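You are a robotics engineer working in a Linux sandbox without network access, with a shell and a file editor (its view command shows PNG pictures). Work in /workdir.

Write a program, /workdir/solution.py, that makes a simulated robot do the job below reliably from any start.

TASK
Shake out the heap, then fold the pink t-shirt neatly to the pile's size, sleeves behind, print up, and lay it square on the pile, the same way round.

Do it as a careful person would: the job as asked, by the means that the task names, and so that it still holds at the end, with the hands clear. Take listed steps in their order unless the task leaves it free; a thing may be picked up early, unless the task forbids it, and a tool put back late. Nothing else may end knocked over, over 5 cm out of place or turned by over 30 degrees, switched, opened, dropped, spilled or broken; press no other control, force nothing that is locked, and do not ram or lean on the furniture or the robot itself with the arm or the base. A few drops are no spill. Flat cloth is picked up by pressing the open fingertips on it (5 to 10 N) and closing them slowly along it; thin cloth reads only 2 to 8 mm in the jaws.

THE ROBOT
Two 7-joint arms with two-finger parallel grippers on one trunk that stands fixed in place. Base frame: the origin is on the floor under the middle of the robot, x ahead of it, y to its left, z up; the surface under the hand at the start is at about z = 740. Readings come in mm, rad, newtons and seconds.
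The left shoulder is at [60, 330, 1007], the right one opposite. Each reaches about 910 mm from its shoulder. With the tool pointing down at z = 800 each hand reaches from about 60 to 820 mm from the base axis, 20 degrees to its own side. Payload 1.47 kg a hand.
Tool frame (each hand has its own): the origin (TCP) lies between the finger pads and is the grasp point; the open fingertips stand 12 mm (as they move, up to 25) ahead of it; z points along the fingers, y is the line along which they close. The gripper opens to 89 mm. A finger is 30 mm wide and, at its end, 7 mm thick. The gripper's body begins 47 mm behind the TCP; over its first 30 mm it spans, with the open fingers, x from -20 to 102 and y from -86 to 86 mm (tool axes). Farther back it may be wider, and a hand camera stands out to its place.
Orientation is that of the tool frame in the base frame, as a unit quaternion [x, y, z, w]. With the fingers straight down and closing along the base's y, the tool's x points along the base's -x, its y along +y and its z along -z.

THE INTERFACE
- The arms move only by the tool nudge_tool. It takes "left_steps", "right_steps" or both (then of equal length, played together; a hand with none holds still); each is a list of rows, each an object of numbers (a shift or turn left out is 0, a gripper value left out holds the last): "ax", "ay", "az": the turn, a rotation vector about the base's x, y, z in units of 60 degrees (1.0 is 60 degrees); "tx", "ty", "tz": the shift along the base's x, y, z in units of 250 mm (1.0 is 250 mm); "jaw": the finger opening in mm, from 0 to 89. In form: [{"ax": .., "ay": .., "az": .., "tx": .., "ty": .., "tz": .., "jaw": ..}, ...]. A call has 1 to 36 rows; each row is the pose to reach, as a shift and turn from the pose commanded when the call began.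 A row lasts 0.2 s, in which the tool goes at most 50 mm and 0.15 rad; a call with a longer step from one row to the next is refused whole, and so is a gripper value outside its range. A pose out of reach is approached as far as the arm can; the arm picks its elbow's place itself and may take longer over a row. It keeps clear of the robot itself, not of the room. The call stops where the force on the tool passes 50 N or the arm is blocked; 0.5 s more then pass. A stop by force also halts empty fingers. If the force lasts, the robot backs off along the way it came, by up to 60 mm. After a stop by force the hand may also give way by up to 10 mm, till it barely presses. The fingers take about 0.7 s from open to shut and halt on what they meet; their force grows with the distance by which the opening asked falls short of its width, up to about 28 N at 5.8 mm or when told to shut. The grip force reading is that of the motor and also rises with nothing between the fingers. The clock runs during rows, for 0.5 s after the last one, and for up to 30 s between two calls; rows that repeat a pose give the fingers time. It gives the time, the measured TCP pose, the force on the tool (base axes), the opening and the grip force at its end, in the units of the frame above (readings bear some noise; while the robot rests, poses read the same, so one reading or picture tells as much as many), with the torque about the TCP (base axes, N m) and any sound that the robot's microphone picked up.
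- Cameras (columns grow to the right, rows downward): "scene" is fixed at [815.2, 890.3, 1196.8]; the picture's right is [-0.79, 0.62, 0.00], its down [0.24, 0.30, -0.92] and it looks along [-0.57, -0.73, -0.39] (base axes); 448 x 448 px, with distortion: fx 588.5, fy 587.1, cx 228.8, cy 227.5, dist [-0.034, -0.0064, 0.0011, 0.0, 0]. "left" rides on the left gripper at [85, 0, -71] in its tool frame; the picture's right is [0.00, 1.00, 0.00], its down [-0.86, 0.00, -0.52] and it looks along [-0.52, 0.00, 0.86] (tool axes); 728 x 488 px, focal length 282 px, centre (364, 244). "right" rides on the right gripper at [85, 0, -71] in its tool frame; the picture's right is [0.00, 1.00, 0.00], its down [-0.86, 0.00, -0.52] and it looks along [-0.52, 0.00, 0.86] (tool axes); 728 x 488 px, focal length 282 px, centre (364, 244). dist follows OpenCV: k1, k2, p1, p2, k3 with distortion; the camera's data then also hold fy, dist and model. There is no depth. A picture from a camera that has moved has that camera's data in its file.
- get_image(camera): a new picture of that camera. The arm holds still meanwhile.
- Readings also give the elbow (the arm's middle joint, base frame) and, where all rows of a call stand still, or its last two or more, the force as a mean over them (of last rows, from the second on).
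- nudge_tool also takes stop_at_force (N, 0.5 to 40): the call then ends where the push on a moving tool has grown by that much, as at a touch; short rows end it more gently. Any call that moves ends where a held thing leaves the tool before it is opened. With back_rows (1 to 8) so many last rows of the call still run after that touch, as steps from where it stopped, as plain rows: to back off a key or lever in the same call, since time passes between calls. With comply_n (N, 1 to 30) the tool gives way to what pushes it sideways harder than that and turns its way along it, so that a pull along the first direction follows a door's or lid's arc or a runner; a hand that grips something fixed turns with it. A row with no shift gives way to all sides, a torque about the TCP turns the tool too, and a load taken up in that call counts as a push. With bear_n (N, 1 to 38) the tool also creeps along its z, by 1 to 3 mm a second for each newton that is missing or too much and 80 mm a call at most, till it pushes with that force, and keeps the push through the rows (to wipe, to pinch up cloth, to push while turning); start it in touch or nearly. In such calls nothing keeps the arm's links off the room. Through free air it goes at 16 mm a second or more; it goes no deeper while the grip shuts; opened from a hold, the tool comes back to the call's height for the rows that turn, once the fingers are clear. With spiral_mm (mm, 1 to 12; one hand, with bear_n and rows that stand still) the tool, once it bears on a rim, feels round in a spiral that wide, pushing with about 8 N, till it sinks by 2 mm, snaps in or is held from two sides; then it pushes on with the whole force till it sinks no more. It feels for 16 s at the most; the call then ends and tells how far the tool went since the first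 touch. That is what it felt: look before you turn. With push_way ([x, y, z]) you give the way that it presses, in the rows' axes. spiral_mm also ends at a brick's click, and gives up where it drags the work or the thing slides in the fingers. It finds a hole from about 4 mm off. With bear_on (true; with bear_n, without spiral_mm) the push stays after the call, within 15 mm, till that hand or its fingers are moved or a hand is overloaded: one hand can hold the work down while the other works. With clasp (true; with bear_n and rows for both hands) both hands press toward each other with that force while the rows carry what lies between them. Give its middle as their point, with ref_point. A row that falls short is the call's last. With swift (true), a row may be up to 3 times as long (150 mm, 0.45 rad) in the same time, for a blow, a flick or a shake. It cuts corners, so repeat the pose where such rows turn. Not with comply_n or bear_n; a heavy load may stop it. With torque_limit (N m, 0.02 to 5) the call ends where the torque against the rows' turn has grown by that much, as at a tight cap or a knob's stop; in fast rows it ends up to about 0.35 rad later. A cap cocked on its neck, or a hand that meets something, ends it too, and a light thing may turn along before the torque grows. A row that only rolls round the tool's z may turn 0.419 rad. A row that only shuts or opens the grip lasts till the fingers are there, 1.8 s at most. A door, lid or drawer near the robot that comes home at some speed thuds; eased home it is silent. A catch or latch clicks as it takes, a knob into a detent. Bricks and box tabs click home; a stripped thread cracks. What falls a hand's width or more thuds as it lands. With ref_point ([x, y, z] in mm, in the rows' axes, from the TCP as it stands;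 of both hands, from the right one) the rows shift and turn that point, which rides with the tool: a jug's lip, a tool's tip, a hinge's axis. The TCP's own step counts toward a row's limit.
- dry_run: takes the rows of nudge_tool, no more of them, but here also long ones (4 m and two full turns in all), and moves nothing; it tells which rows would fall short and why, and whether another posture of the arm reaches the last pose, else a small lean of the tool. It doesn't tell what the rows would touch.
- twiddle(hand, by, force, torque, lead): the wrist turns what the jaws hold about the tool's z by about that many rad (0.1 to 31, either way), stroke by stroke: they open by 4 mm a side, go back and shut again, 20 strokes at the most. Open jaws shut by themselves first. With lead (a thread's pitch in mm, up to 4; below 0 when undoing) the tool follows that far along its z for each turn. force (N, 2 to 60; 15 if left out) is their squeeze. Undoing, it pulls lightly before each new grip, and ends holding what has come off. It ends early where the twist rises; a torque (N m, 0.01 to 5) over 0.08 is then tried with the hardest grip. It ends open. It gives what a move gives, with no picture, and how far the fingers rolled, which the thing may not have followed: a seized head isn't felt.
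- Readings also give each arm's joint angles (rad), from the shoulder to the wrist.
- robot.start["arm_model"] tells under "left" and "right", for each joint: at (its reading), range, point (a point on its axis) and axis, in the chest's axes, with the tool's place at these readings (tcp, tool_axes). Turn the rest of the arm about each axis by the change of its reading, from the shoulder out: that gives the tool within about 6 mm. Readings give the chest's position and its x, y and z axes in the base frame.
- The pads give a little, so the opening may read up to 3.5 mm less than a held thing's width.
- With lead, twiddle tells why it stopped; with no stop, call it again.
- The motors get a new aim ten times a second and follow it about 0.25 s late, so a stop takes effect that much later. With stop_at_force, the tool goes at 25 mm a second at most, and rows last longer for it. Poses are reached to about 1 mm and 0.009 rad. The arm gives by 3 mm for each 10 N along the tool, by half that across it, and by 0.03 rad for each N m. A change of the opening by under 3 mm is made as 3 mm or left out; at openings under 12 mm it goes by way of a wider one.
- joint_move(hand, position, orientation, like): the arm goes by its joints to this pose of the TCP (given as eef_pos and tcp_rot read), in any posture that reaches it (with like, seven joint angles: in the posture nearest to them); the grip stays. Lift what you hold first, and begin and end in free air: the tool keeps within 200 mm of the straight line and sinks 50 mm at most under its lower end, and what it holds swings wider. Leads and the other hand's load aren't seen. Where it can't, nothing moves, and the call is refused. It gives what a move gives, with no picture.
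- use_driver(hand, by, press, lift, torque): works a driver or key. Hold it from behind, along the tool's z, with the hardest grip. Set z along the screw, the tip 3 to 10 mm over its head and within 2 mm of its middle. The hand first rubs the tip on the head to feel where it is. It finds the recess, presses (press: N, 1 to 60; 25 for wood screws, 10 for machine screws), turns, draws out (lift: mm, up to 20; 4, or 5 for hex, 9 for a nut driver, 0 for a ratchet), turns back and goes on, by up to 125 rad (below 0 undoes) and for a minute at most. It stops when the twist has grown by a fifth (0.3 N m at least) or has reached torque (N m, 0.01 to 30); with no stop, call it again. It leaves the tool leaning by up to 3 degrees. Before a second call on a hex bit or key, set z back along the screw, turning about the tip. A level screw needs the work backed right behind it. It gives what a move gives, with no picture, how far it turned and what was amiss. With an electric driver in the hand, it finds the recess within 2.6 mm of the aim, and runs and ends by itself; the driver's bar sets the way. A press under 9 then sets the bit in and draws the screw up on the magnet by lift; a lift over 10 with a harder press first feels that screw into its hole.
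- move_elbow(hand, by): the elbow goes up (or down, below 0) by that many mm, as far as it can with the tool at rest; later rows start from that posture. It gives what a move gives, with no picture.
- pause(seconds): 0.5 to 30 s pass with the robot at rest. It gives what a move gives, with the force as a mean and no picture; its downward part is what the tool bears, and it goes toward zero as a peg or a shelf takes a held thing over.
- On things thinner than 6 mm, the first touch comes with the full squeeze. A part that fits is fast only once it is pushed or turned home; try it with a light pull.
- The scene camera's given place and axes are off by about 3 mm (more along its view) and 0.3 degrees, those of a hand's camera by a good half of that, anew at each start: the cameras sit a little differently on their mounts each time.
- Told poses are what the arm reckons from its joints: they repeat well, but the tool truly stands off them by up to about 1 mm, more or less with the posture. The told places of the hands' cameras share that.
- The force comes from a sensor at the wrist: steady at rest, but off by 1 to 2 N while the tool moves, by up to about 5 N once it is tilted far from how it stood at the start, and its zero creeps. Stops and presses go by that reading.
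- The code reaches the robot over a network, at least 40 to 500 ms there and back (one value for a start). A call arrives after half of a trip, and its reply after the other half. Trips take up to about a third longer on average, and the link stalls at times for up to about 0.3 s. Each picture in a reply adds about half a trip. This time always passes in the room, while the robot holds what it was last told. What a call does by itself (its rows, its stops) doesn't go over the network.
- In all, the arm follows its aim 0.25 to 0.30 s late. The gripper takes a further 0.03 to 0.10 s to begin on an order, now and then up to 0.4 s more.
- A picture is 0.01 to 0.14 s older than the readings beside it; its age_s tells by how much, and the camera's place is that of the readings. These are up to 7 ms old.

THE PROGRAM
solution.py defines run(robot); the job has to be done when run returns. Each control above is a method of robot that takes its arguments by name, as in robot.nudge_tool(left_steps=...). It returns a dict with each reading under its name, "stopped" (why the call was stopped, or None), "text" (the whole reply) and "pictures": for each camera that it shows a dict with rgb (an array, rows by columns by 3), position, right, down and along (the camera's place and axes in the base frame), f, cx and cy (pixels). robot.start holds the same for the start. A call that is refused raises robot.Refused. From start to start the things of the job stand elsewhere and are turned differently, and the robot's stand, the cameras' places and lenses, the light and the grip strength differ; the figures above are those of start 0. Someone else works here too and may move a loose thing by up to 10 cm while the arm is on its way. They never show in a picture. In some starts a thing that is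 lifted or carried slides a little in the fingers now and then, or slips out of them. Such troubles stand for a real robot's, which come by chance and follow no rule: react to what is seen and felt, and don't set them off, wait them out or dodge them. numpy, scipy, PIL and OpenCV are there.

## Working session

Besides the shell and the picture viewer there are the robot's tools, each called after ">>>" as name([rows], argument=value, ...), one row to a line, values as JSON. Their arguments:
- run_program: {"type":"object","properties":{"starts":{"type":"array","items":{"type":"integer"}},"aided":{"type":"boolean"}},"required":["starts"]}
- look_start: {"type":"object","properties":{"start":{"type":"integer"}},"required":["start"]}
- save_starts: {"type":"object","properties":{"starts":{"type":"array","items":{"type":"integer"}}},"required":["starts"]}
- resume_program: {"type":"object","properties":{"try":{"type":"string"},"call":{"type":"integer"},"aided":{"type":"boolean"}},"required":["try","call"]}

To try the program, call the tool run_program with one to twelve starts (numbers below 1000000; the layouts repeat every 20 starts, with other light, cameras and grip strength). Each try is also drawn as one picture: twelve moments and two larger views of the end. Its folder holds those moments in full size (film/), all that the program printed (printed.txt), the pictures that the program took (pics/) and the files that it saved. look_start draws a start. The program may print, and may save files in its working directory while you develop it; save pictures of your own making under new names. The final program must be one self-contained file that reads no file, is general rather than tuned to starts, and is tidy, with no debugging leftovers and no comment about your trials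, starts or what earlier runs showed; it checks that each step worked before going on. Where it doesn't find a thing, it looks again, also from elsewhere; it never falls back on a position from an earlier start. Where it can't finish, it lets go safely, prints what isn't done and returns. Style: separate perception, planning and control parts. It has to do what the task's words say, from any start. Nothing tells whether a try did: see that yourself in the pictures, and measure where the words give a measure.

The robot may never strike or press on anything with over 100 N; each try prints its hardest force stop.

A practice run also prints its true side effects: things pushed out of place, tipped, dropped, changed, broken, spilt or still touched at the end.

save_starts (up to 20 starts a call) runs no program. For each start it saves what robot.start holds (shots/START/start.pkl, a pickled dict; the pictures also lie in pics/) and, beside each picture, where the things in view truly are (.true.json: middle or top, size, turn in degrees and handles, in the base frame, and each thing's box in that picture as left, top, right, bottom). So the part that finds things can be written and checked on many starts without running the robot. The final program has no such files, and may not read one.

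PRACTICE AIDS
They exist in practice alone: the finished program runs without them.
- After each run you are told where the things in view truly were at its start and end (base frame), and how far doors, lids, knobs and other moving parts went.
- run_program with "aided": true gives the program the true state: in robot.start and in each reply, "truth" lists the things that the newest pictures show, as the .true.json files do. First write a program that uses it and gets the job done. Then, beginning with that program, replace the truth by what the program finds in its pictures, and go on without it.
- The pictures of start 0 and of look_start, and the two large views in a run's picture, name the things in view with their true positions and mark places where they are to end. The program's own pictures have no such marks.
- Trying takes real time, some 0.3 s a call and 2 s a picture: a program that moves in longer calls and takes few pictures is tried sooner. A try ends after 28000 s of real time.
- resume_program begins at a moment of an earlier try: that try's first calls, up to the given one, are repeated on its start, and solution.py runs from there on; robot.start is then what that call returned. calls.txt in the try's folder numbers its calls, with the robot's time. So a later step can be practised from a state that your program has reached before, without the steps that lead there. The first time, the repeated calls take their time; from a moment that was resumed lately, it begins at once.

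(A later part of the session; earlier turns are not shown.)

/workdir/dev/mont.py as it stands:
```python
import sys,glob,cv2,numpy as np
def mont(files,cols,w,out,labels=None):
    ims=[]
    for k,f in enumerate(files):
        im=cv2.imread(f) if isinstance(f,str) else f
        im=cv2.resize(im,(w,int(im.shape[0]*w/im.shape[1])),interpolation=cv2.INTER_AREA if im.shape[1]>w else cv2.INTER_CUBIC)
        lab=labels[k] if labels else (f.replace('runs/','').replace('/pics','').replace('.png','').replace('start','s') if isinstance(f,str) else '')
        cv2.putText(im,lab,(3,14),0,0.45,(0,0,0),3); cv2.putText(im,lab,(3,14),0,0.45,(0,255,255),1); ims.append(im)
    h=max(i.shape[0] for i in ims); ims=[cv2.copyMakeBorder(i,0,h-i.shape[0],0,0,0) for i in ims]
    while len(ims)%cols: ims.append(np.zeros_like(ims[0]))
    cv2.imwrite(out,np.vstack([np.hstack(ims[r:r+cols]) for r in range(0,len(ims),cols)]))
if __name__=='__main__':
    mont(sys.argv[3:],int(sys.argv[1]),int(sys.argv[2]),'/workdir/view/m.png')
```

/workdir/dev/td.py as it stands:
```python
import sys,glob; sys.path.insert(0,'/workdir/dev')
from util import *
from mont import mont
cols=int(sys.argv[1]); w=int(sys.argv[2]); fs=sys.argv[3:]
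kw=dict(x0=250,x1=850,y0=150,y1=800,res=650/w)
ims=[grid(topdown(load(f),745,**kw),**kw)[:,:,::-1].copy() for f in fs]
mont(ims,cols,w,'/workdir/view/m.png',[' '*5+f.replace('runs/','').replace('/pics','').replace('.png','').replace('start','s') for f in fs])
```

>>> run_program(starts=[0,1,2,3,4,5,6,7,8,10,12,14], aided=true)

```text
start 0: the program ran to its end; ended at 164 s after 52 calls; force stops 0; side effects: none; picture: runs/008_start0/film.png
truly, at the start (base frame, mm): pink t-shirt middle [530.0, 390.0, 765.0], its own corners (two of the hem, then the upper outer ends) [[517.0, 361.0, 741.0], [546.0, 286.0, 741.0], [504.0, 313.0, 745.0], [540.0, 450.0, 748.0]], the middle of its top edge [452.0, 316.0, 742.0], 25% lying open; folded pink t-shirt middle [501.0, 77.0, 770.0], turned -98.0 degrees; folded pink t-shirt middle [506.0, 81.0, 750.0], turned -101.0 degrees
truly, at the end (base frame, mm): pink t-shirt middle [449.0, 485.0, 746.0], its own corners (two of the hem, then the upper outer ends) [[517.0, 298.0, 742.0], [638.0, 480.0, 742.0], [468.0, 718.0, 747.0], [324.0, 332.0, 748.0]], the middle of its top edge [455.0, 527.0, 746.0], 72% lying open; folded pink t-shirt middle [501.0, 77.0, 770.0], turned -98.0 degrees; folded pink t-shirt middle [506.0, 81.0, 750.0], turned -101.0 degrees

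start 1: the program ran to its end; ended at 160 s after 53 calls; force stops 0; side effects: none; picture: runs/008_start1/film.png
truly, at the start (base frame, mm): pink t-shirt middle [517.0, 373.0, 765.0], its own corners (two of the hem, then the upper outer ends) [[538.0, 396.0, 741.0], [536.0, 476.0, 741.0], [567.0, 437.0, 745.0], [488.0, 319.0, 748.0]], the middle of its top edge [615.0, 417.0, 742.0], 25% lying open; folded pink t-shirt middle [455.0, 70.0, 770.0], turned -81.0 degrees; folded pink t-shirt middle [459.0, 79.0, 750.0], turned -84.0 degrees
truly, at the end (base frame, mm): pink t-shirt middle [431.0, 476.0, 748.0], its own corners (two of the hem, then the upper outer ends) [[544.0, 294.0, 744.0], [645.0, 548.0, 746.0], [426.0, 717.0, 741.0], [313.0, 339.0, 776.0]], the middle of its top edge [418.0, 497.0, 742.0], 71% lying open; folded pink t-shirt middle [455.0, 70.0, 770.0], turned -81.0 degrees; folded pink t-shirt middle [459.0, 79.0, 750.0], turned -84.0 degrees

start 2: the program ran to its end; ended at 172 s after 52 calls; force stops 0; side effects: none; picture: runs/008_start2/film.png
truly, at the start (base frame, mm): pink t-shirt middle [536.0, 381.0, 765.0], its own corners (two of the hem, then the upper outer ends) [[505.0, 377.0, 741.0], [456.0, 313.0, 741.0], [457.0, 362.0, 745.0], [592.0, 404.0, 748.0]], the middle of its top edge [432.0, 409.0, 742.0], 25% lying open; folded pink t-shirt middle [429.0, 29.0, 770.0], turned -95.0 degrees; folded pink t-shirt middle [434.0, 34.0, 750.0], turned -98.0 degrees
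truly, at the end (base frame, mm): pink t-shirt middle [440.0, 475.0, 745.0], its own corners (two of the hem, then the upper outer ends) [[544.0, 280.0, 751.0], [649.0, 543.0, 742.0], [424.0, 726.0, 743.0], [351.0, 292.0, 752.0]], the middle of its top edge [450.0, 498.0, 747.0], 71% lying open; folded pink t-shirt middle [429.0, 29.0, 770.0], turned -95.0 degrees; folded pink t-shirt middle [434.0, 34.0, 750.0], turned -98.0 degrees

start 3: the program ran to its end; ended at 159 s after 52 calls; force stops 0; side effects: none; picture: runs/008_start3/film.png
truly, at the start (base frame, mm): pink t-shirt middle [516.0, 376.0, 763.0], its own corners (two of the hem, then the upper outer ends) [[427.0, 393.0, 742.0], [468.0, 311.0, 755.0], [533.0, 274.0, 750.0], [524.0, 483.0, 741.0]], the middle of its top edge [601.0, 303.0, 753.0], 24% lying open; folded pink t-shirt middle [509.0, 62.0, 770.0], turned -84.0 degrees; folded pink t-shirt middle [515.0, 70.0, 750.0], turned -87.0 degrees
truly, at the end (base frame, mm): pink t-shirt middle [449.0, 492.0, 746.0], its own corners (two of the hem, then the upper outer ends) [[589.0, 307.0, 742.0], [656.0, 591.0, 745.0], [438.0, 720.0, 745.0], [319.0, 294.0, 747.0]], the middle of its top edge [438.0, 496.0, 742.0], 74% lying open; folded pink t-shirt middle [509.0, 62.0, 770.0], turned -84.0 degrees; folded pink t-shirt middle [515.0, 70.0, 750.0], turned -87.0 degrees

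start 4: the program ran to its end; ended at 151 s after 53 calls; force stops 0; side effects: none; picture: runs/008_start4/film.png
truly, at the start (base frame, mm): pink t-shirt middle [520.0, 390.0, 765.0], its own corners (two of the hem, then the upper outer ends) [[537.0, 364.0, 741.0], [616.0, 348.0, 741.0], [571.0, 327.0, 745.0], [474.0, 430.0, 748.0]], the middle of its top edge [540.0, 284.0, 742.0], 25% lying open; folded pink t-shirt middle [450.0, 31.0, 770.0], turned -73.0 degrees; folded pink t-shirt middle [453.0, 41.0, 750.0], turned -76.0 degrees
truly, at the end (base frame, mm): pink t-shirt middle [431.0, 471.0, 745.0], its own corners (two of the hem, then the upper outer ends) [[533.0, 272.0, 747.0], [639.0, 536.0, 743.0], [418.0, 723.0, 742.0], [347.0, 297.0, 759.0]], the middle of its top edge [446.0, 496.0, 746.0], 70% lying open; folded pink t-shirt middle [450.0, 31.0, 770.0], turned -73.0 degrees; folded pink t-shirt middle [453.0, 41.0, 750.0], turned -76.0 degrees

start 5: the program ran to its end; ended at 151 s after 52 calls; force stops 0; side effects: none; picture: runs/008_start5/film.png
truly, at the start (base frame, mm): pink t-shirt middle [530.0, 370.0, 765.0], its own corners (two of the hem, then the upper outer ends) [[514.0, 397.0, 741.0], [437.0, 419.0, 741.0], [483.0, 437.0, 745.0], [572.0, 327.0, 748.0]], the middle of its top edge [517.0, 477.0, 742.0], 24% lying open; folded pink t-shirt middle [458.0, 93.0, 770.0], turned -94.0 degrees; folded pink t-shirt middle [464.0, 97.0, 750.0], turned -96.0 degrees
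truly, at the end (base frame, mm): pink t-shirt middle [437.0, 490.0, 745.0], its own corners (two of the hem, then the upper outer ends) [[536.0, 289.0, 746.0], [645.0, 554.0, 742.0], [427.0, 742.0, 745.0], [354.0, 302.0, 749.0]], the middle of its top edge [453.0, 512.0, 746.0], 70% lying open; folded pink t-shirt middle [458.0, 93.0, 770.0], turned -94.0 degrees; folded pink t-shirt middle [464.0, 97.0, 750.0], turned -96.0 degrees

start 6: the program ran to its end; ended at 159 s after 52 calls; force stops 0; side effects: none; picture: runs/008_start6/film.png
truly, at the start (base frame, mm): pink t-shirt middle [525.0, 390.0, 763.0], its own corners (two of the hem, then the upper outer ends) [[579.0, 463.0, 742.0], [487.0, 461.0, 755.0], [426.0, 419.0, 750.0], [618.0, 336.0, 741.0]], the middle of its top edge [423.0, 345.0, 753.0], 24% lying open; folded pink t-shirt middle [496.0, 95.0, 770.0], turned -107.0 degrees; folded pink t-shirt middle [500.0, 97.0, 750.0], turned -110.0 degrees
truly, at the end (base frame, mm): pink t-shirt middle [407.0, 527.0, 757.0], its own corners (two of the hem, then the upper outer ends) [[402.0, 369.0, 742.0], [420.0, 455.0, 742.0], [543.0, 579.0, 748.0], [454.0, 489.0, 743.0]], the middle of its top edge [440.0, 697.0, 754.0], 30% lying open; folded pink t-shirt middle [496.0, 95.0, 770.0], turned -107.0 degrees; folded pink t-shirt middle [500.0, 97.0, 750.0], turned -110.0 degrees

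start 7: the program ran to its end; ended at 162 s after 52 calls; force stops 0; side effects: none; picture: runs/008_start7/film.png
truly, at the start (base frame, mm): pink t-shirt middle [515.0, 385.0, 765.0], its own corners (two of the hem, then the upper outer ends) [[544.0, 373.0, 741.0], [618.0, 405.0, 741.0], [593.0, 363.0, 745.0], [455.0, 392.0, 748.0]], the middle of its top edge [593.0, 310.0, 742.0], 25% lying open; folded pink t-shirt middle [445.0, 41.0, 770.0], turned -88.0 degrees; folded pink t-shirt middle [451.0, 46.0, 750.0], turned -90.0 degrees
truly, at the end (base frame, mm): pink t-shirt middle [447.0, 514.0, 745.0], its own corners (two of the hem, then the upper outer ends) [[578.0, 346.0, 742.0], [660.0, 609.0, 742.0], [443.0, 745.0, 749.0], [325.0, 315.0, 751.0]], the middle of its top edge [440.0, 511.0, 746.0], 70% lying open; folded pink t-shirt middle [445.0, 41.0, 770.0], turned -88.0 degrees; folded pink t-shirt middle [451.0, 46.0, 750.0], turned -90.0 degrees

start 8: the program ran to its end; ended at 177 s after 52 calls; force stops 0; side effects: none; picture: runs/008_start8/film.png
truly, at the start (base frame, mm): pink t-shirt middle [535.0, 382.0, 763.0], its own corners (two of the hem, then the upper outer ends) [[615.0, 338.0, 742.0], [600.0, 429.0, 755.0], [550.0, 484.0, 750.0], [495.0, 282.0, 741.0]], the middle of its top edge [475.0, 476.0, 753.0], 24% lying open; folded pink t-shirt middle [447.0, 12.0, 770.0], turned -80.0 degrees; folded pink t-shirt middle [451.0, 22.0, 750.0], turned -82.0 degrees
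truly, at the end (base frame, mm): pink t-shirt middle [403.0, 478.0, 752.0], its own corners (two of the hem, then the upper outer ends) [[439.0, 626.0, 758.0], [462.0, 661.0, 742.0], [422.0, 404.0, 741.0], [472.0, 358.0, 741.0]], the middle of its top edge [314.0, 306.0, 750.0], 42% lying open; folded pink t-shirt middle [447.0, 12.0, 770.0], turned -80.0 degrees; folded pink t-shirt middle [451.0, 22.0, 750.0], turned -82.0 degrees

start 10: the program ran to its end; ended at 180 s after 52 calls; force stops 0; side effects: none; picture: runs/008_start10/film.png
truly, at the start (base frame, mm): pink t-shirt middle [533.0, 374.0, 763.0], its own corners (two of the hem, then the upper outer ends) [[556.0, 286.0, 742.0], [612.0, 360.0, 755.0], [617.0, 433.0, 750.0], [433.0, 334.0, 741.0]], the middle of its top edge [560.0, 482.0, 753.0], 24% lying open; folded pink t-shirt middle [438.0, 47.0, 770.0], turned -102.0 degrees; folded pink t-shirt middle [443.0, 50.0, 750.0], turned -105.0 degrees
truly, at the end (base frame, mm): pink t-shirt middle [400.0, 474.0, 752.0], its own corners (two of the hem, then the upper outer ends) [[495.0, 618.0, 742.0], [475.0, 636.0, 742.0], [434.0, 416.0, 741.0], [491.0, 352.0, 747.0]], the middle of its top edge [340.0, 292.0, 747.0], 42% lying open; folded pink t-shirt middle [438.0, 47.0, 770.0], turned -102.0 degrees; folded pink t-shirt middle [443.0, 50.0, 750.0], turned -105.0 degrees

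start 12: the program ran to its end; ended at 177 s after 52 calls; force stops 0; side effects: none; picture: runs/008_start12/film.png
truly, at the start (base frame, mm): pink t-shirt middle [524.0, 390.0, 763.0], its own corners (two of the hem, then the upper outer ends) [[575.0, 465.0, 742.0], [483.0, 459.0, 755.0], [424.0, 414.0, 750.0], [620.0, 341.0, 741.0]], the middle of its top edge [425.0, 339.0, 753.0], 24% lying open; folded pink t-shirt middle [490.0, 40.0, 770.0], turned -81.0 degrees; folded pink t-shirt middle [495.0, 50.0, 750.0], turned -84.0 degrees
truly, at the end (base frame, mm): pink t-shirt middle [438.0, 479.0, 746.0], its own corners (two of the hem, then the upper outer ends) [[567.0, 291.0, 742.0], [634.0, 561.0, 742.0], [416.0, 709.0, 754.0], [332.0, 293.0, 745.0]], the middle of its top edge [439.0, 487.0, 747.0], 69% lying open; folded pink t-shirt middle [490.0, 40.0, 770.0], turned -81.0 degrees; folded pink t-shirt middle [495.0, 50.0, 750.0], turned -84.0 degrees

start 14: the program ran to its end; ended at 171 s after 53 calls; force stops 0; side effects: none; picture: runs/008_start14/film.png
truly, at the start (base frame, mm): pink t-shirt middle [529.0, 371.0, 763.0], its own corners (two of the hem, then the upper outer ends) [[505.0, 283.0, 742.0], [590.0, 318.0, 755.0], [631.0, 380.0, 750.0], [423.0, 386.0, 741.0]], the middle of its top edge [607.0, 451.0, 753.0], 24% lying open; folded pink t-shirt middle [497.0, 39.0, 770.0], turned -102.0 degrees; folded pink t-shirt middle [501.0, 42.0, 750.0], turned -105.0 degrees
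truly, at the end (base frame, mm): pink t-shirt middle [449.0, 496.0, 746.0], its own corners (two of the hem, then the upper outer ends) [[658.0, 592.0, 742.0], [605.0, 332.0, 742.0], [314.0, 299.0, 758.0], [415.0, 720.0, 741.0]], the middle of its top edge [397.0, 492.0, 742.0], 79% lying open; folded pink t-shirt middle [497.0, 39.0, 770.0], turned -102.0 degrees; folded pink t-shirt middle [501.0, 42.0, 750.0], turned -105.0 degrees
```

```bash
cd /workdir; grep -E "STOP|TEXT|setback|Error" runs/008_*/log.txt | sed 's/| [LR].*STOP/STOP/; s/| [LR].*TEXT/TEXT/' | cut -c1-220 | head -30; python3 dev/td.py 5 320 $(for s in 0 1 2 3; do ls runs/008_start$s/pics/*left.png | tail -n +2; done)
```

```text
(no output)
```

View /workdir/view/m.png

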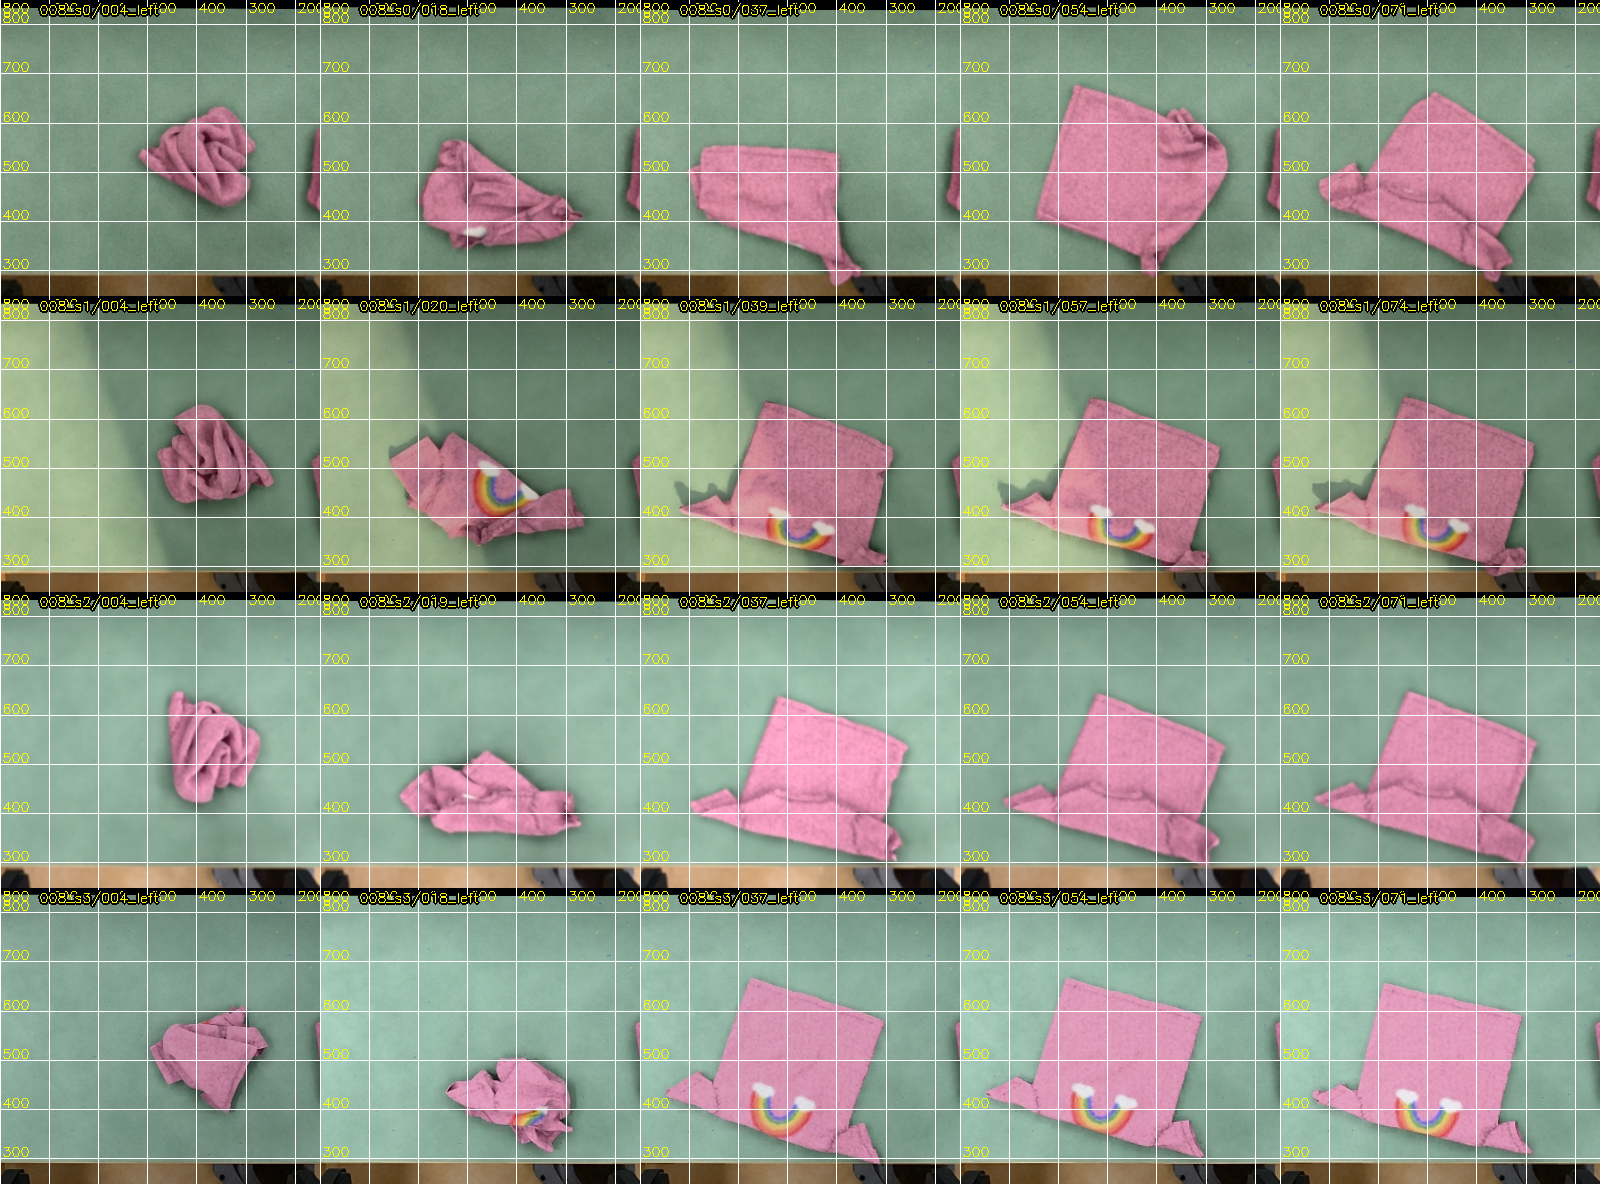

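```bash
cd /workdir; ls; ls dev dev/src; wc -l dev/src/*; cat dev/build.sh
```

```text
dev
pics
runs
shots
solution.py
start0
view
dev:
build.sh
exp.sh
kin.py
lib0.py
mock.py
mont.py
src
td.py
util.py

dev/src:
a_head.py
b_perception.py
c_planning.py
d_control.py
e_job.py
z_debug.py
   37 dev/src/a_head.py
  215 dev/src/b_perception.py
  106 dev/src/c_planning.py
  124 dev/src/d_control.py
  127 dev/src/e_job.py
   36 dev/src/z_debug.py
  645 total
#!/bin/bash
cd /workdir/dev/src
if [ "$1" = final ]; then cat a_*.py b_*.py c_*.py d_*.py e_*.py > ../../solution.py
else cat a_*.py b_*.py c_*.py d_*.py e_*.py $1 z_debug.py > ../../solution.py; fi
```

```bash
cd /workdir; cat dev/src/a_head.py dev/src/b_perception.py
```

```text
"""Shake out a crumpled t-shirt, fold it to the size of a pile and lay it on that pile.

Lengths are in mm, angles in degrees and places in the robot's base frame.
"""
from dataclasses import dataclass, replace

import cv2
import numpy as np
from scipy import ndimage, optimize
from scipy.spatial.transform import Rotation

HANDS = ("left", "right")
SHOULDER = {"left": np.array([60.0, 330.0]), "right": np.array([60.0, -330.0])}
SHOULDER_Z = 1007.0
TABLE_Z = 740.0


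class Setback(Exception):
    """A step did not work out, and the job has to be taken up again from a fresh look."""


def unit(angle):
    return np.array([np.cos(np.radians(angle)), np.sin(np.radians(angle))])


def bearing(vector):
    return float(np.degrees(np.arctan2(vector[1], vector[0])))


def wrapped(angle):
    return (angle + 180.0) % 360.0 - 180.0


def length(vector):
    return float(np.linalg.norm(vector))


# ======================================================================================
# Perception
# ======================================================================================

CELL = 2.0                                   # side of a cell of the table map
MAP_X = np.arange(200.0, 950.0, CELL)        # rows of the map
MAP_Y = np.arange(-160.0, 1040.0, CELL)      # columns of the map
MAP_XY = np.stack(np.meshgrid(MAP_X, MAP_Y, indexing="ij"), axis=-1)


def to_cells(points):
    """Table points as OpenCV (column, row) coordinates of the map."""
    return ((np.asarray(points) - MAP_XY[0, 0]) / CELL)[..., ::-1]


def from_cells(cells):
    return np.asarray(cells, float)[..., ::-1] * CELL + MAP_XY[0, 0]


def disc(radius):
    size = 2 * int(round(radius / CELL)) + 1
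    return cv2.getStructuringElement(cv2.MORPH_ELLIPSE, (size, size))


def grown(mask, by):
    """The mask grown by so many mm, or shrunk if that is negative."""
    change = cv2.dilate if by > 0 else cv2.erode
    return change(mask.astype(np.uint8), disc(abs(by))) > 0


def filled(polygon):
    mask = np.zeros(MAP_XY.shape[:2], np.uint8)
    cv2.fillPoly(mask, [np.round(to_cells(polygon) * 8).astype(np.int32)], 1, shift=3)
    return mask > 0


def area_of(mask):
    return float(mask.sum()) * CELL**2


def outline_of(mask):
    contours, _ = cv2.findContours(mask.astype(np.uint8), cv2.RETR_EXTERNAL, cv2.CHAIN_APPROX_NONE)
    return from_cells(max(contours, key=cv2.contourArea)[:, 0])


def pieces_of(mask, least_area):
    """The connected parts of a mask, the largest first."""
    labels, count = ndimage.label(mask)
    pieces = [labels == k for k in 1 + np.flatnonzero(np.bincount(labels.ravel())[1:] * CELL**2 >= least_area)]
    return sorted(pieces, key=area_of, reverse=True)


class TableView:
    """A hand camera's picture, mapped onto a level plane and sorted by colour."""

    def __init__(self, picture, height=5.0):
        self.picture = picture
        self.rgb, self.seen = self._mapped(picture, TABLE_Z + height)
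        logs = np.log(cv2.GaussianBlur(self.rgb, (0, 0), 0.6) + 4.0)
        red, blue = logs[..., 0] - logs[..., 1], logs[..., 2] - logs[..., 1]
        greenish = self.seen & (red < -0.03) & (self.rgb[..., 1] > 35)
        if not greenish.any():
            raise Setback("the table is not in the picture")
        # Measured against the table's own colour, hues do not depend on light or camera.
        self.red, self.blue = red - np.median(red[greenish]), blue - np.median(blue[greenish])
        self.light = logs[..., 1] - np.median(logs[..., 1][greenish])
        bare = self.seen & (np.hypot(self.red, self.blue) < 0.2) & (self.light > -1.2)
        self.table = self._table_top(bare)
        self.pink = self.seen & (self.red > 0.32) & (self.blue > 0.08) & (self.light > -1.6)
        self.cloth = self._cloth(bare)

    @staticmethod
    def _mapped(picture, z):
        rays = np.dstack([MAP_XY, np.full(MAP_XY.shape[:2], z)]) - picture["position"]
        depth = np.maximum(rays @ picture["along"], 1e-3)
        across, down = rays @ picture["right"] / depth, rays @ picture["down"] / depth
        col, row = picture["cx"] + picture["f"] * across, picture["cy"] + picture["f"] * down
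        rows, cols = picture["rgb"].shape[:2]
        inside = (col > 1) & (col < cols - 2) & (row > 1) & (row < rows - 2)
        clear_of_open_fingers = (down < 0.155) | ((np.abs(across) < 0.34) & (down < 0.6))
        rgb = cv2.remap(picture["rgb"].astype(np.float32), col.astype(np.float32), row.astype(np.float32),
                        cv2.INTER_LINEAR)
        return rgb, inside & clear_of_open_fingers

    @staticmethod
    def _table_top(bare):
        pieces = pieces_of(grown(bare, -4), 5000)
        if not pieces:
            raise Setback("the table is not in the picture")
        hull = cv2.convexHull(np.vstack([outline_of(piece) for piece in pieces]).astype(np.float32))
        return filled(hull[:, 0])

    def _cloth(self, bare):
        """Pink, with the colours of the print in it or at its edge."""
        pink = grown(grown(self.pink, -2), 2)
        printed = self.table & self.seen & ~bare & (self.light > -0.9) & ~self.pink
        printed = grown(grown(printed, -4), 4) & grown(pink, 40)
        cloth = grown(grown(pink | printed, 3), -3)
        holes = ndimage.binary_fill_holes(cloth) & ~cloth
        return cloth | (holes & ~grown(grown(holes & bare, -8), 10))

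    def near_edge(self):
        """The x of the table's edge on the robot's side."""
        return float(MAP_XY[self.table][:, 0].min()) - 4.0

    def warm_print(self, within):
        """The print's orange and yellow."""
        return within & (self.red > 0.15) & (self.blue < -0.25)


@dataclass
class Pile:
    centre: np.ndarray
    collar_way: float       # bearing from the middle toward the collar
    length: float
    width: float
    height: float
    footprint: np.ndarray   # cells of the map that it covers


@dataclass
class Shirt:
    view: TableView
    mask: np.ndarray
    outline: np.ndarray

    @property
    def centre(self):
        return MAP_XY[self.mask].mean(axis=0)

    def farthest(self, way, among=None):
        """The point of the outline that lies farthest along a bearing."""
        points = self.outline if among is None else among
        reach = points @ unit(way)
        return points[reach > reach.max() - 2.0].mean(axis=0)

    def inward(self, point, depth):
        """A point that lies so far inside the outline from a point on it."""
        near = self.mask & (np.linalg.norm(MAP_XY - point, axis=-1) < 30)
        way = MAP_XY[near].mean(axis=0) - point
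        return point + way / max(length(way), 1e-6) * depth


def find_pile_mask(view):
    """The piece of cloth that shows the most of the print."""
    pieces = pieces_of(view.cloth, 15000)
    if not pieces:
        return None
    return max(pieces, key=lambda piece: area_of(view.warm_print(piece)))


def find_shirt(view, pile_mask):
    """The largest piece of cloth apart from the pile."""
    pieces = pieces_of(view.cloth, 4000)
    apart = [piece for piece in pieces if (piece & pile_mask).sum() < 0.1 * piece.sum()]
    if not apart:
        apart = pieces_of(view.cloth & ~grown(pile_mask, 12), 4000)
    return Shirt(view, apart[0], outline_of(apart[0])) if apart else None


# One half of the shirt as it lies flat: (along the body from the hem, across from its middle).
HEM, ARMPIT, CUFF_LOW, CUFF_TOP, SHOULDER_END, COLLAR_SIDE, COLLAR_BACK = np.array(
    [[0, 138], [225, 138], [215, 170], [275, 228], [345, 135], [378, 55], [368, 0]], float)


def both_halves(*points):
    half = np.array(points)
    return np.vstack([half, half[::-1] * [1, -1]])


BODY_SHAPE = both_halves(HEM, ARMPIT, SHOULDER_END, COLLAR_SIDE, COLLAR_BACK)
FLAT_SHAPE = both_halves(HEM, ARMPIT, CUFF_LOW, CUFF_TOP, SHOULDER_END, COLLAR_SIDE, COLLAR_BACK)


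@dataclass
class Frame:
    """Axes on the table: the first along a bearing, the second to the left of it."""
    origin: np.ndarray
    way: float

    def to_table(self, points):
        return self.origin + np.asarray(points, float) @ np.array([unit(self.way), unit(self.way + 90)])

    def from_table(self, points):
        return (np.asarray(points, float) - self.origin) @ np.array([unit(self.way), unit(self.way + 90)]).T


def match_flat_shape(shirt):
    """Where the flat pattern fits the shirt best, and how well (1 is a perfect fit)."""
    step, size = 6.0, 121
    axis = (np.arange(size) - size // 2) * step
    grid = np.stack(np.meshgrid(axis, axis, indexing="ij"), axis=-1)
    middle = np.array([190.0, 0.0])

    def drawn(shape):
        image = np.zeros((size, size), np.uint8)
        cells = ((shape - middle) / step + size // 2)[:, ::-1]
        return cv2.fillPoly(image, [np.round(cells * 8).astype(np.int32)], 1, shift=3) > 0

    body, flat = drawn(BODY_SHAPE), drawn(FLAT_SHAPE)
    near_sleeve = ndimage.binary_dilation(flat & ~body, iterations=5)
    weights = np.where(flat, 1.0, np.where(near_sleeve, 0.0, -1.5))
    weights = (weights + 1.5).astype(np.float32)[20:-20, 20:-20]
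    mask, centre, best = shirt.mask.astype(np.float32), shirt.centre, (-np.inf, None)
    for way in range(0, 360, 3):
        cells = to_cells(Frame(centre, way).to_table(grid)).astype(np.float32)
        turned = cv2.remap(mask, cells[..., 0], cells[..., 1], cv2.INTER_LINEAR)
        scores = cv2.matchTemplate(turned, weights, cv2.TM_CCORR) - 1.5 * turned.sum()
        row, col = np.unravel_index(np.argmax(scores), scores.shape)
        if scores[row, col] > best[0]:
            origin = Frame(centre, way).to_table((np.array([row, col]) - 20) * step - middle)
            best = (float(scores[row, col]), Frame(origin, float(way)))
    return best[1], best[0] / flat.sum()
```

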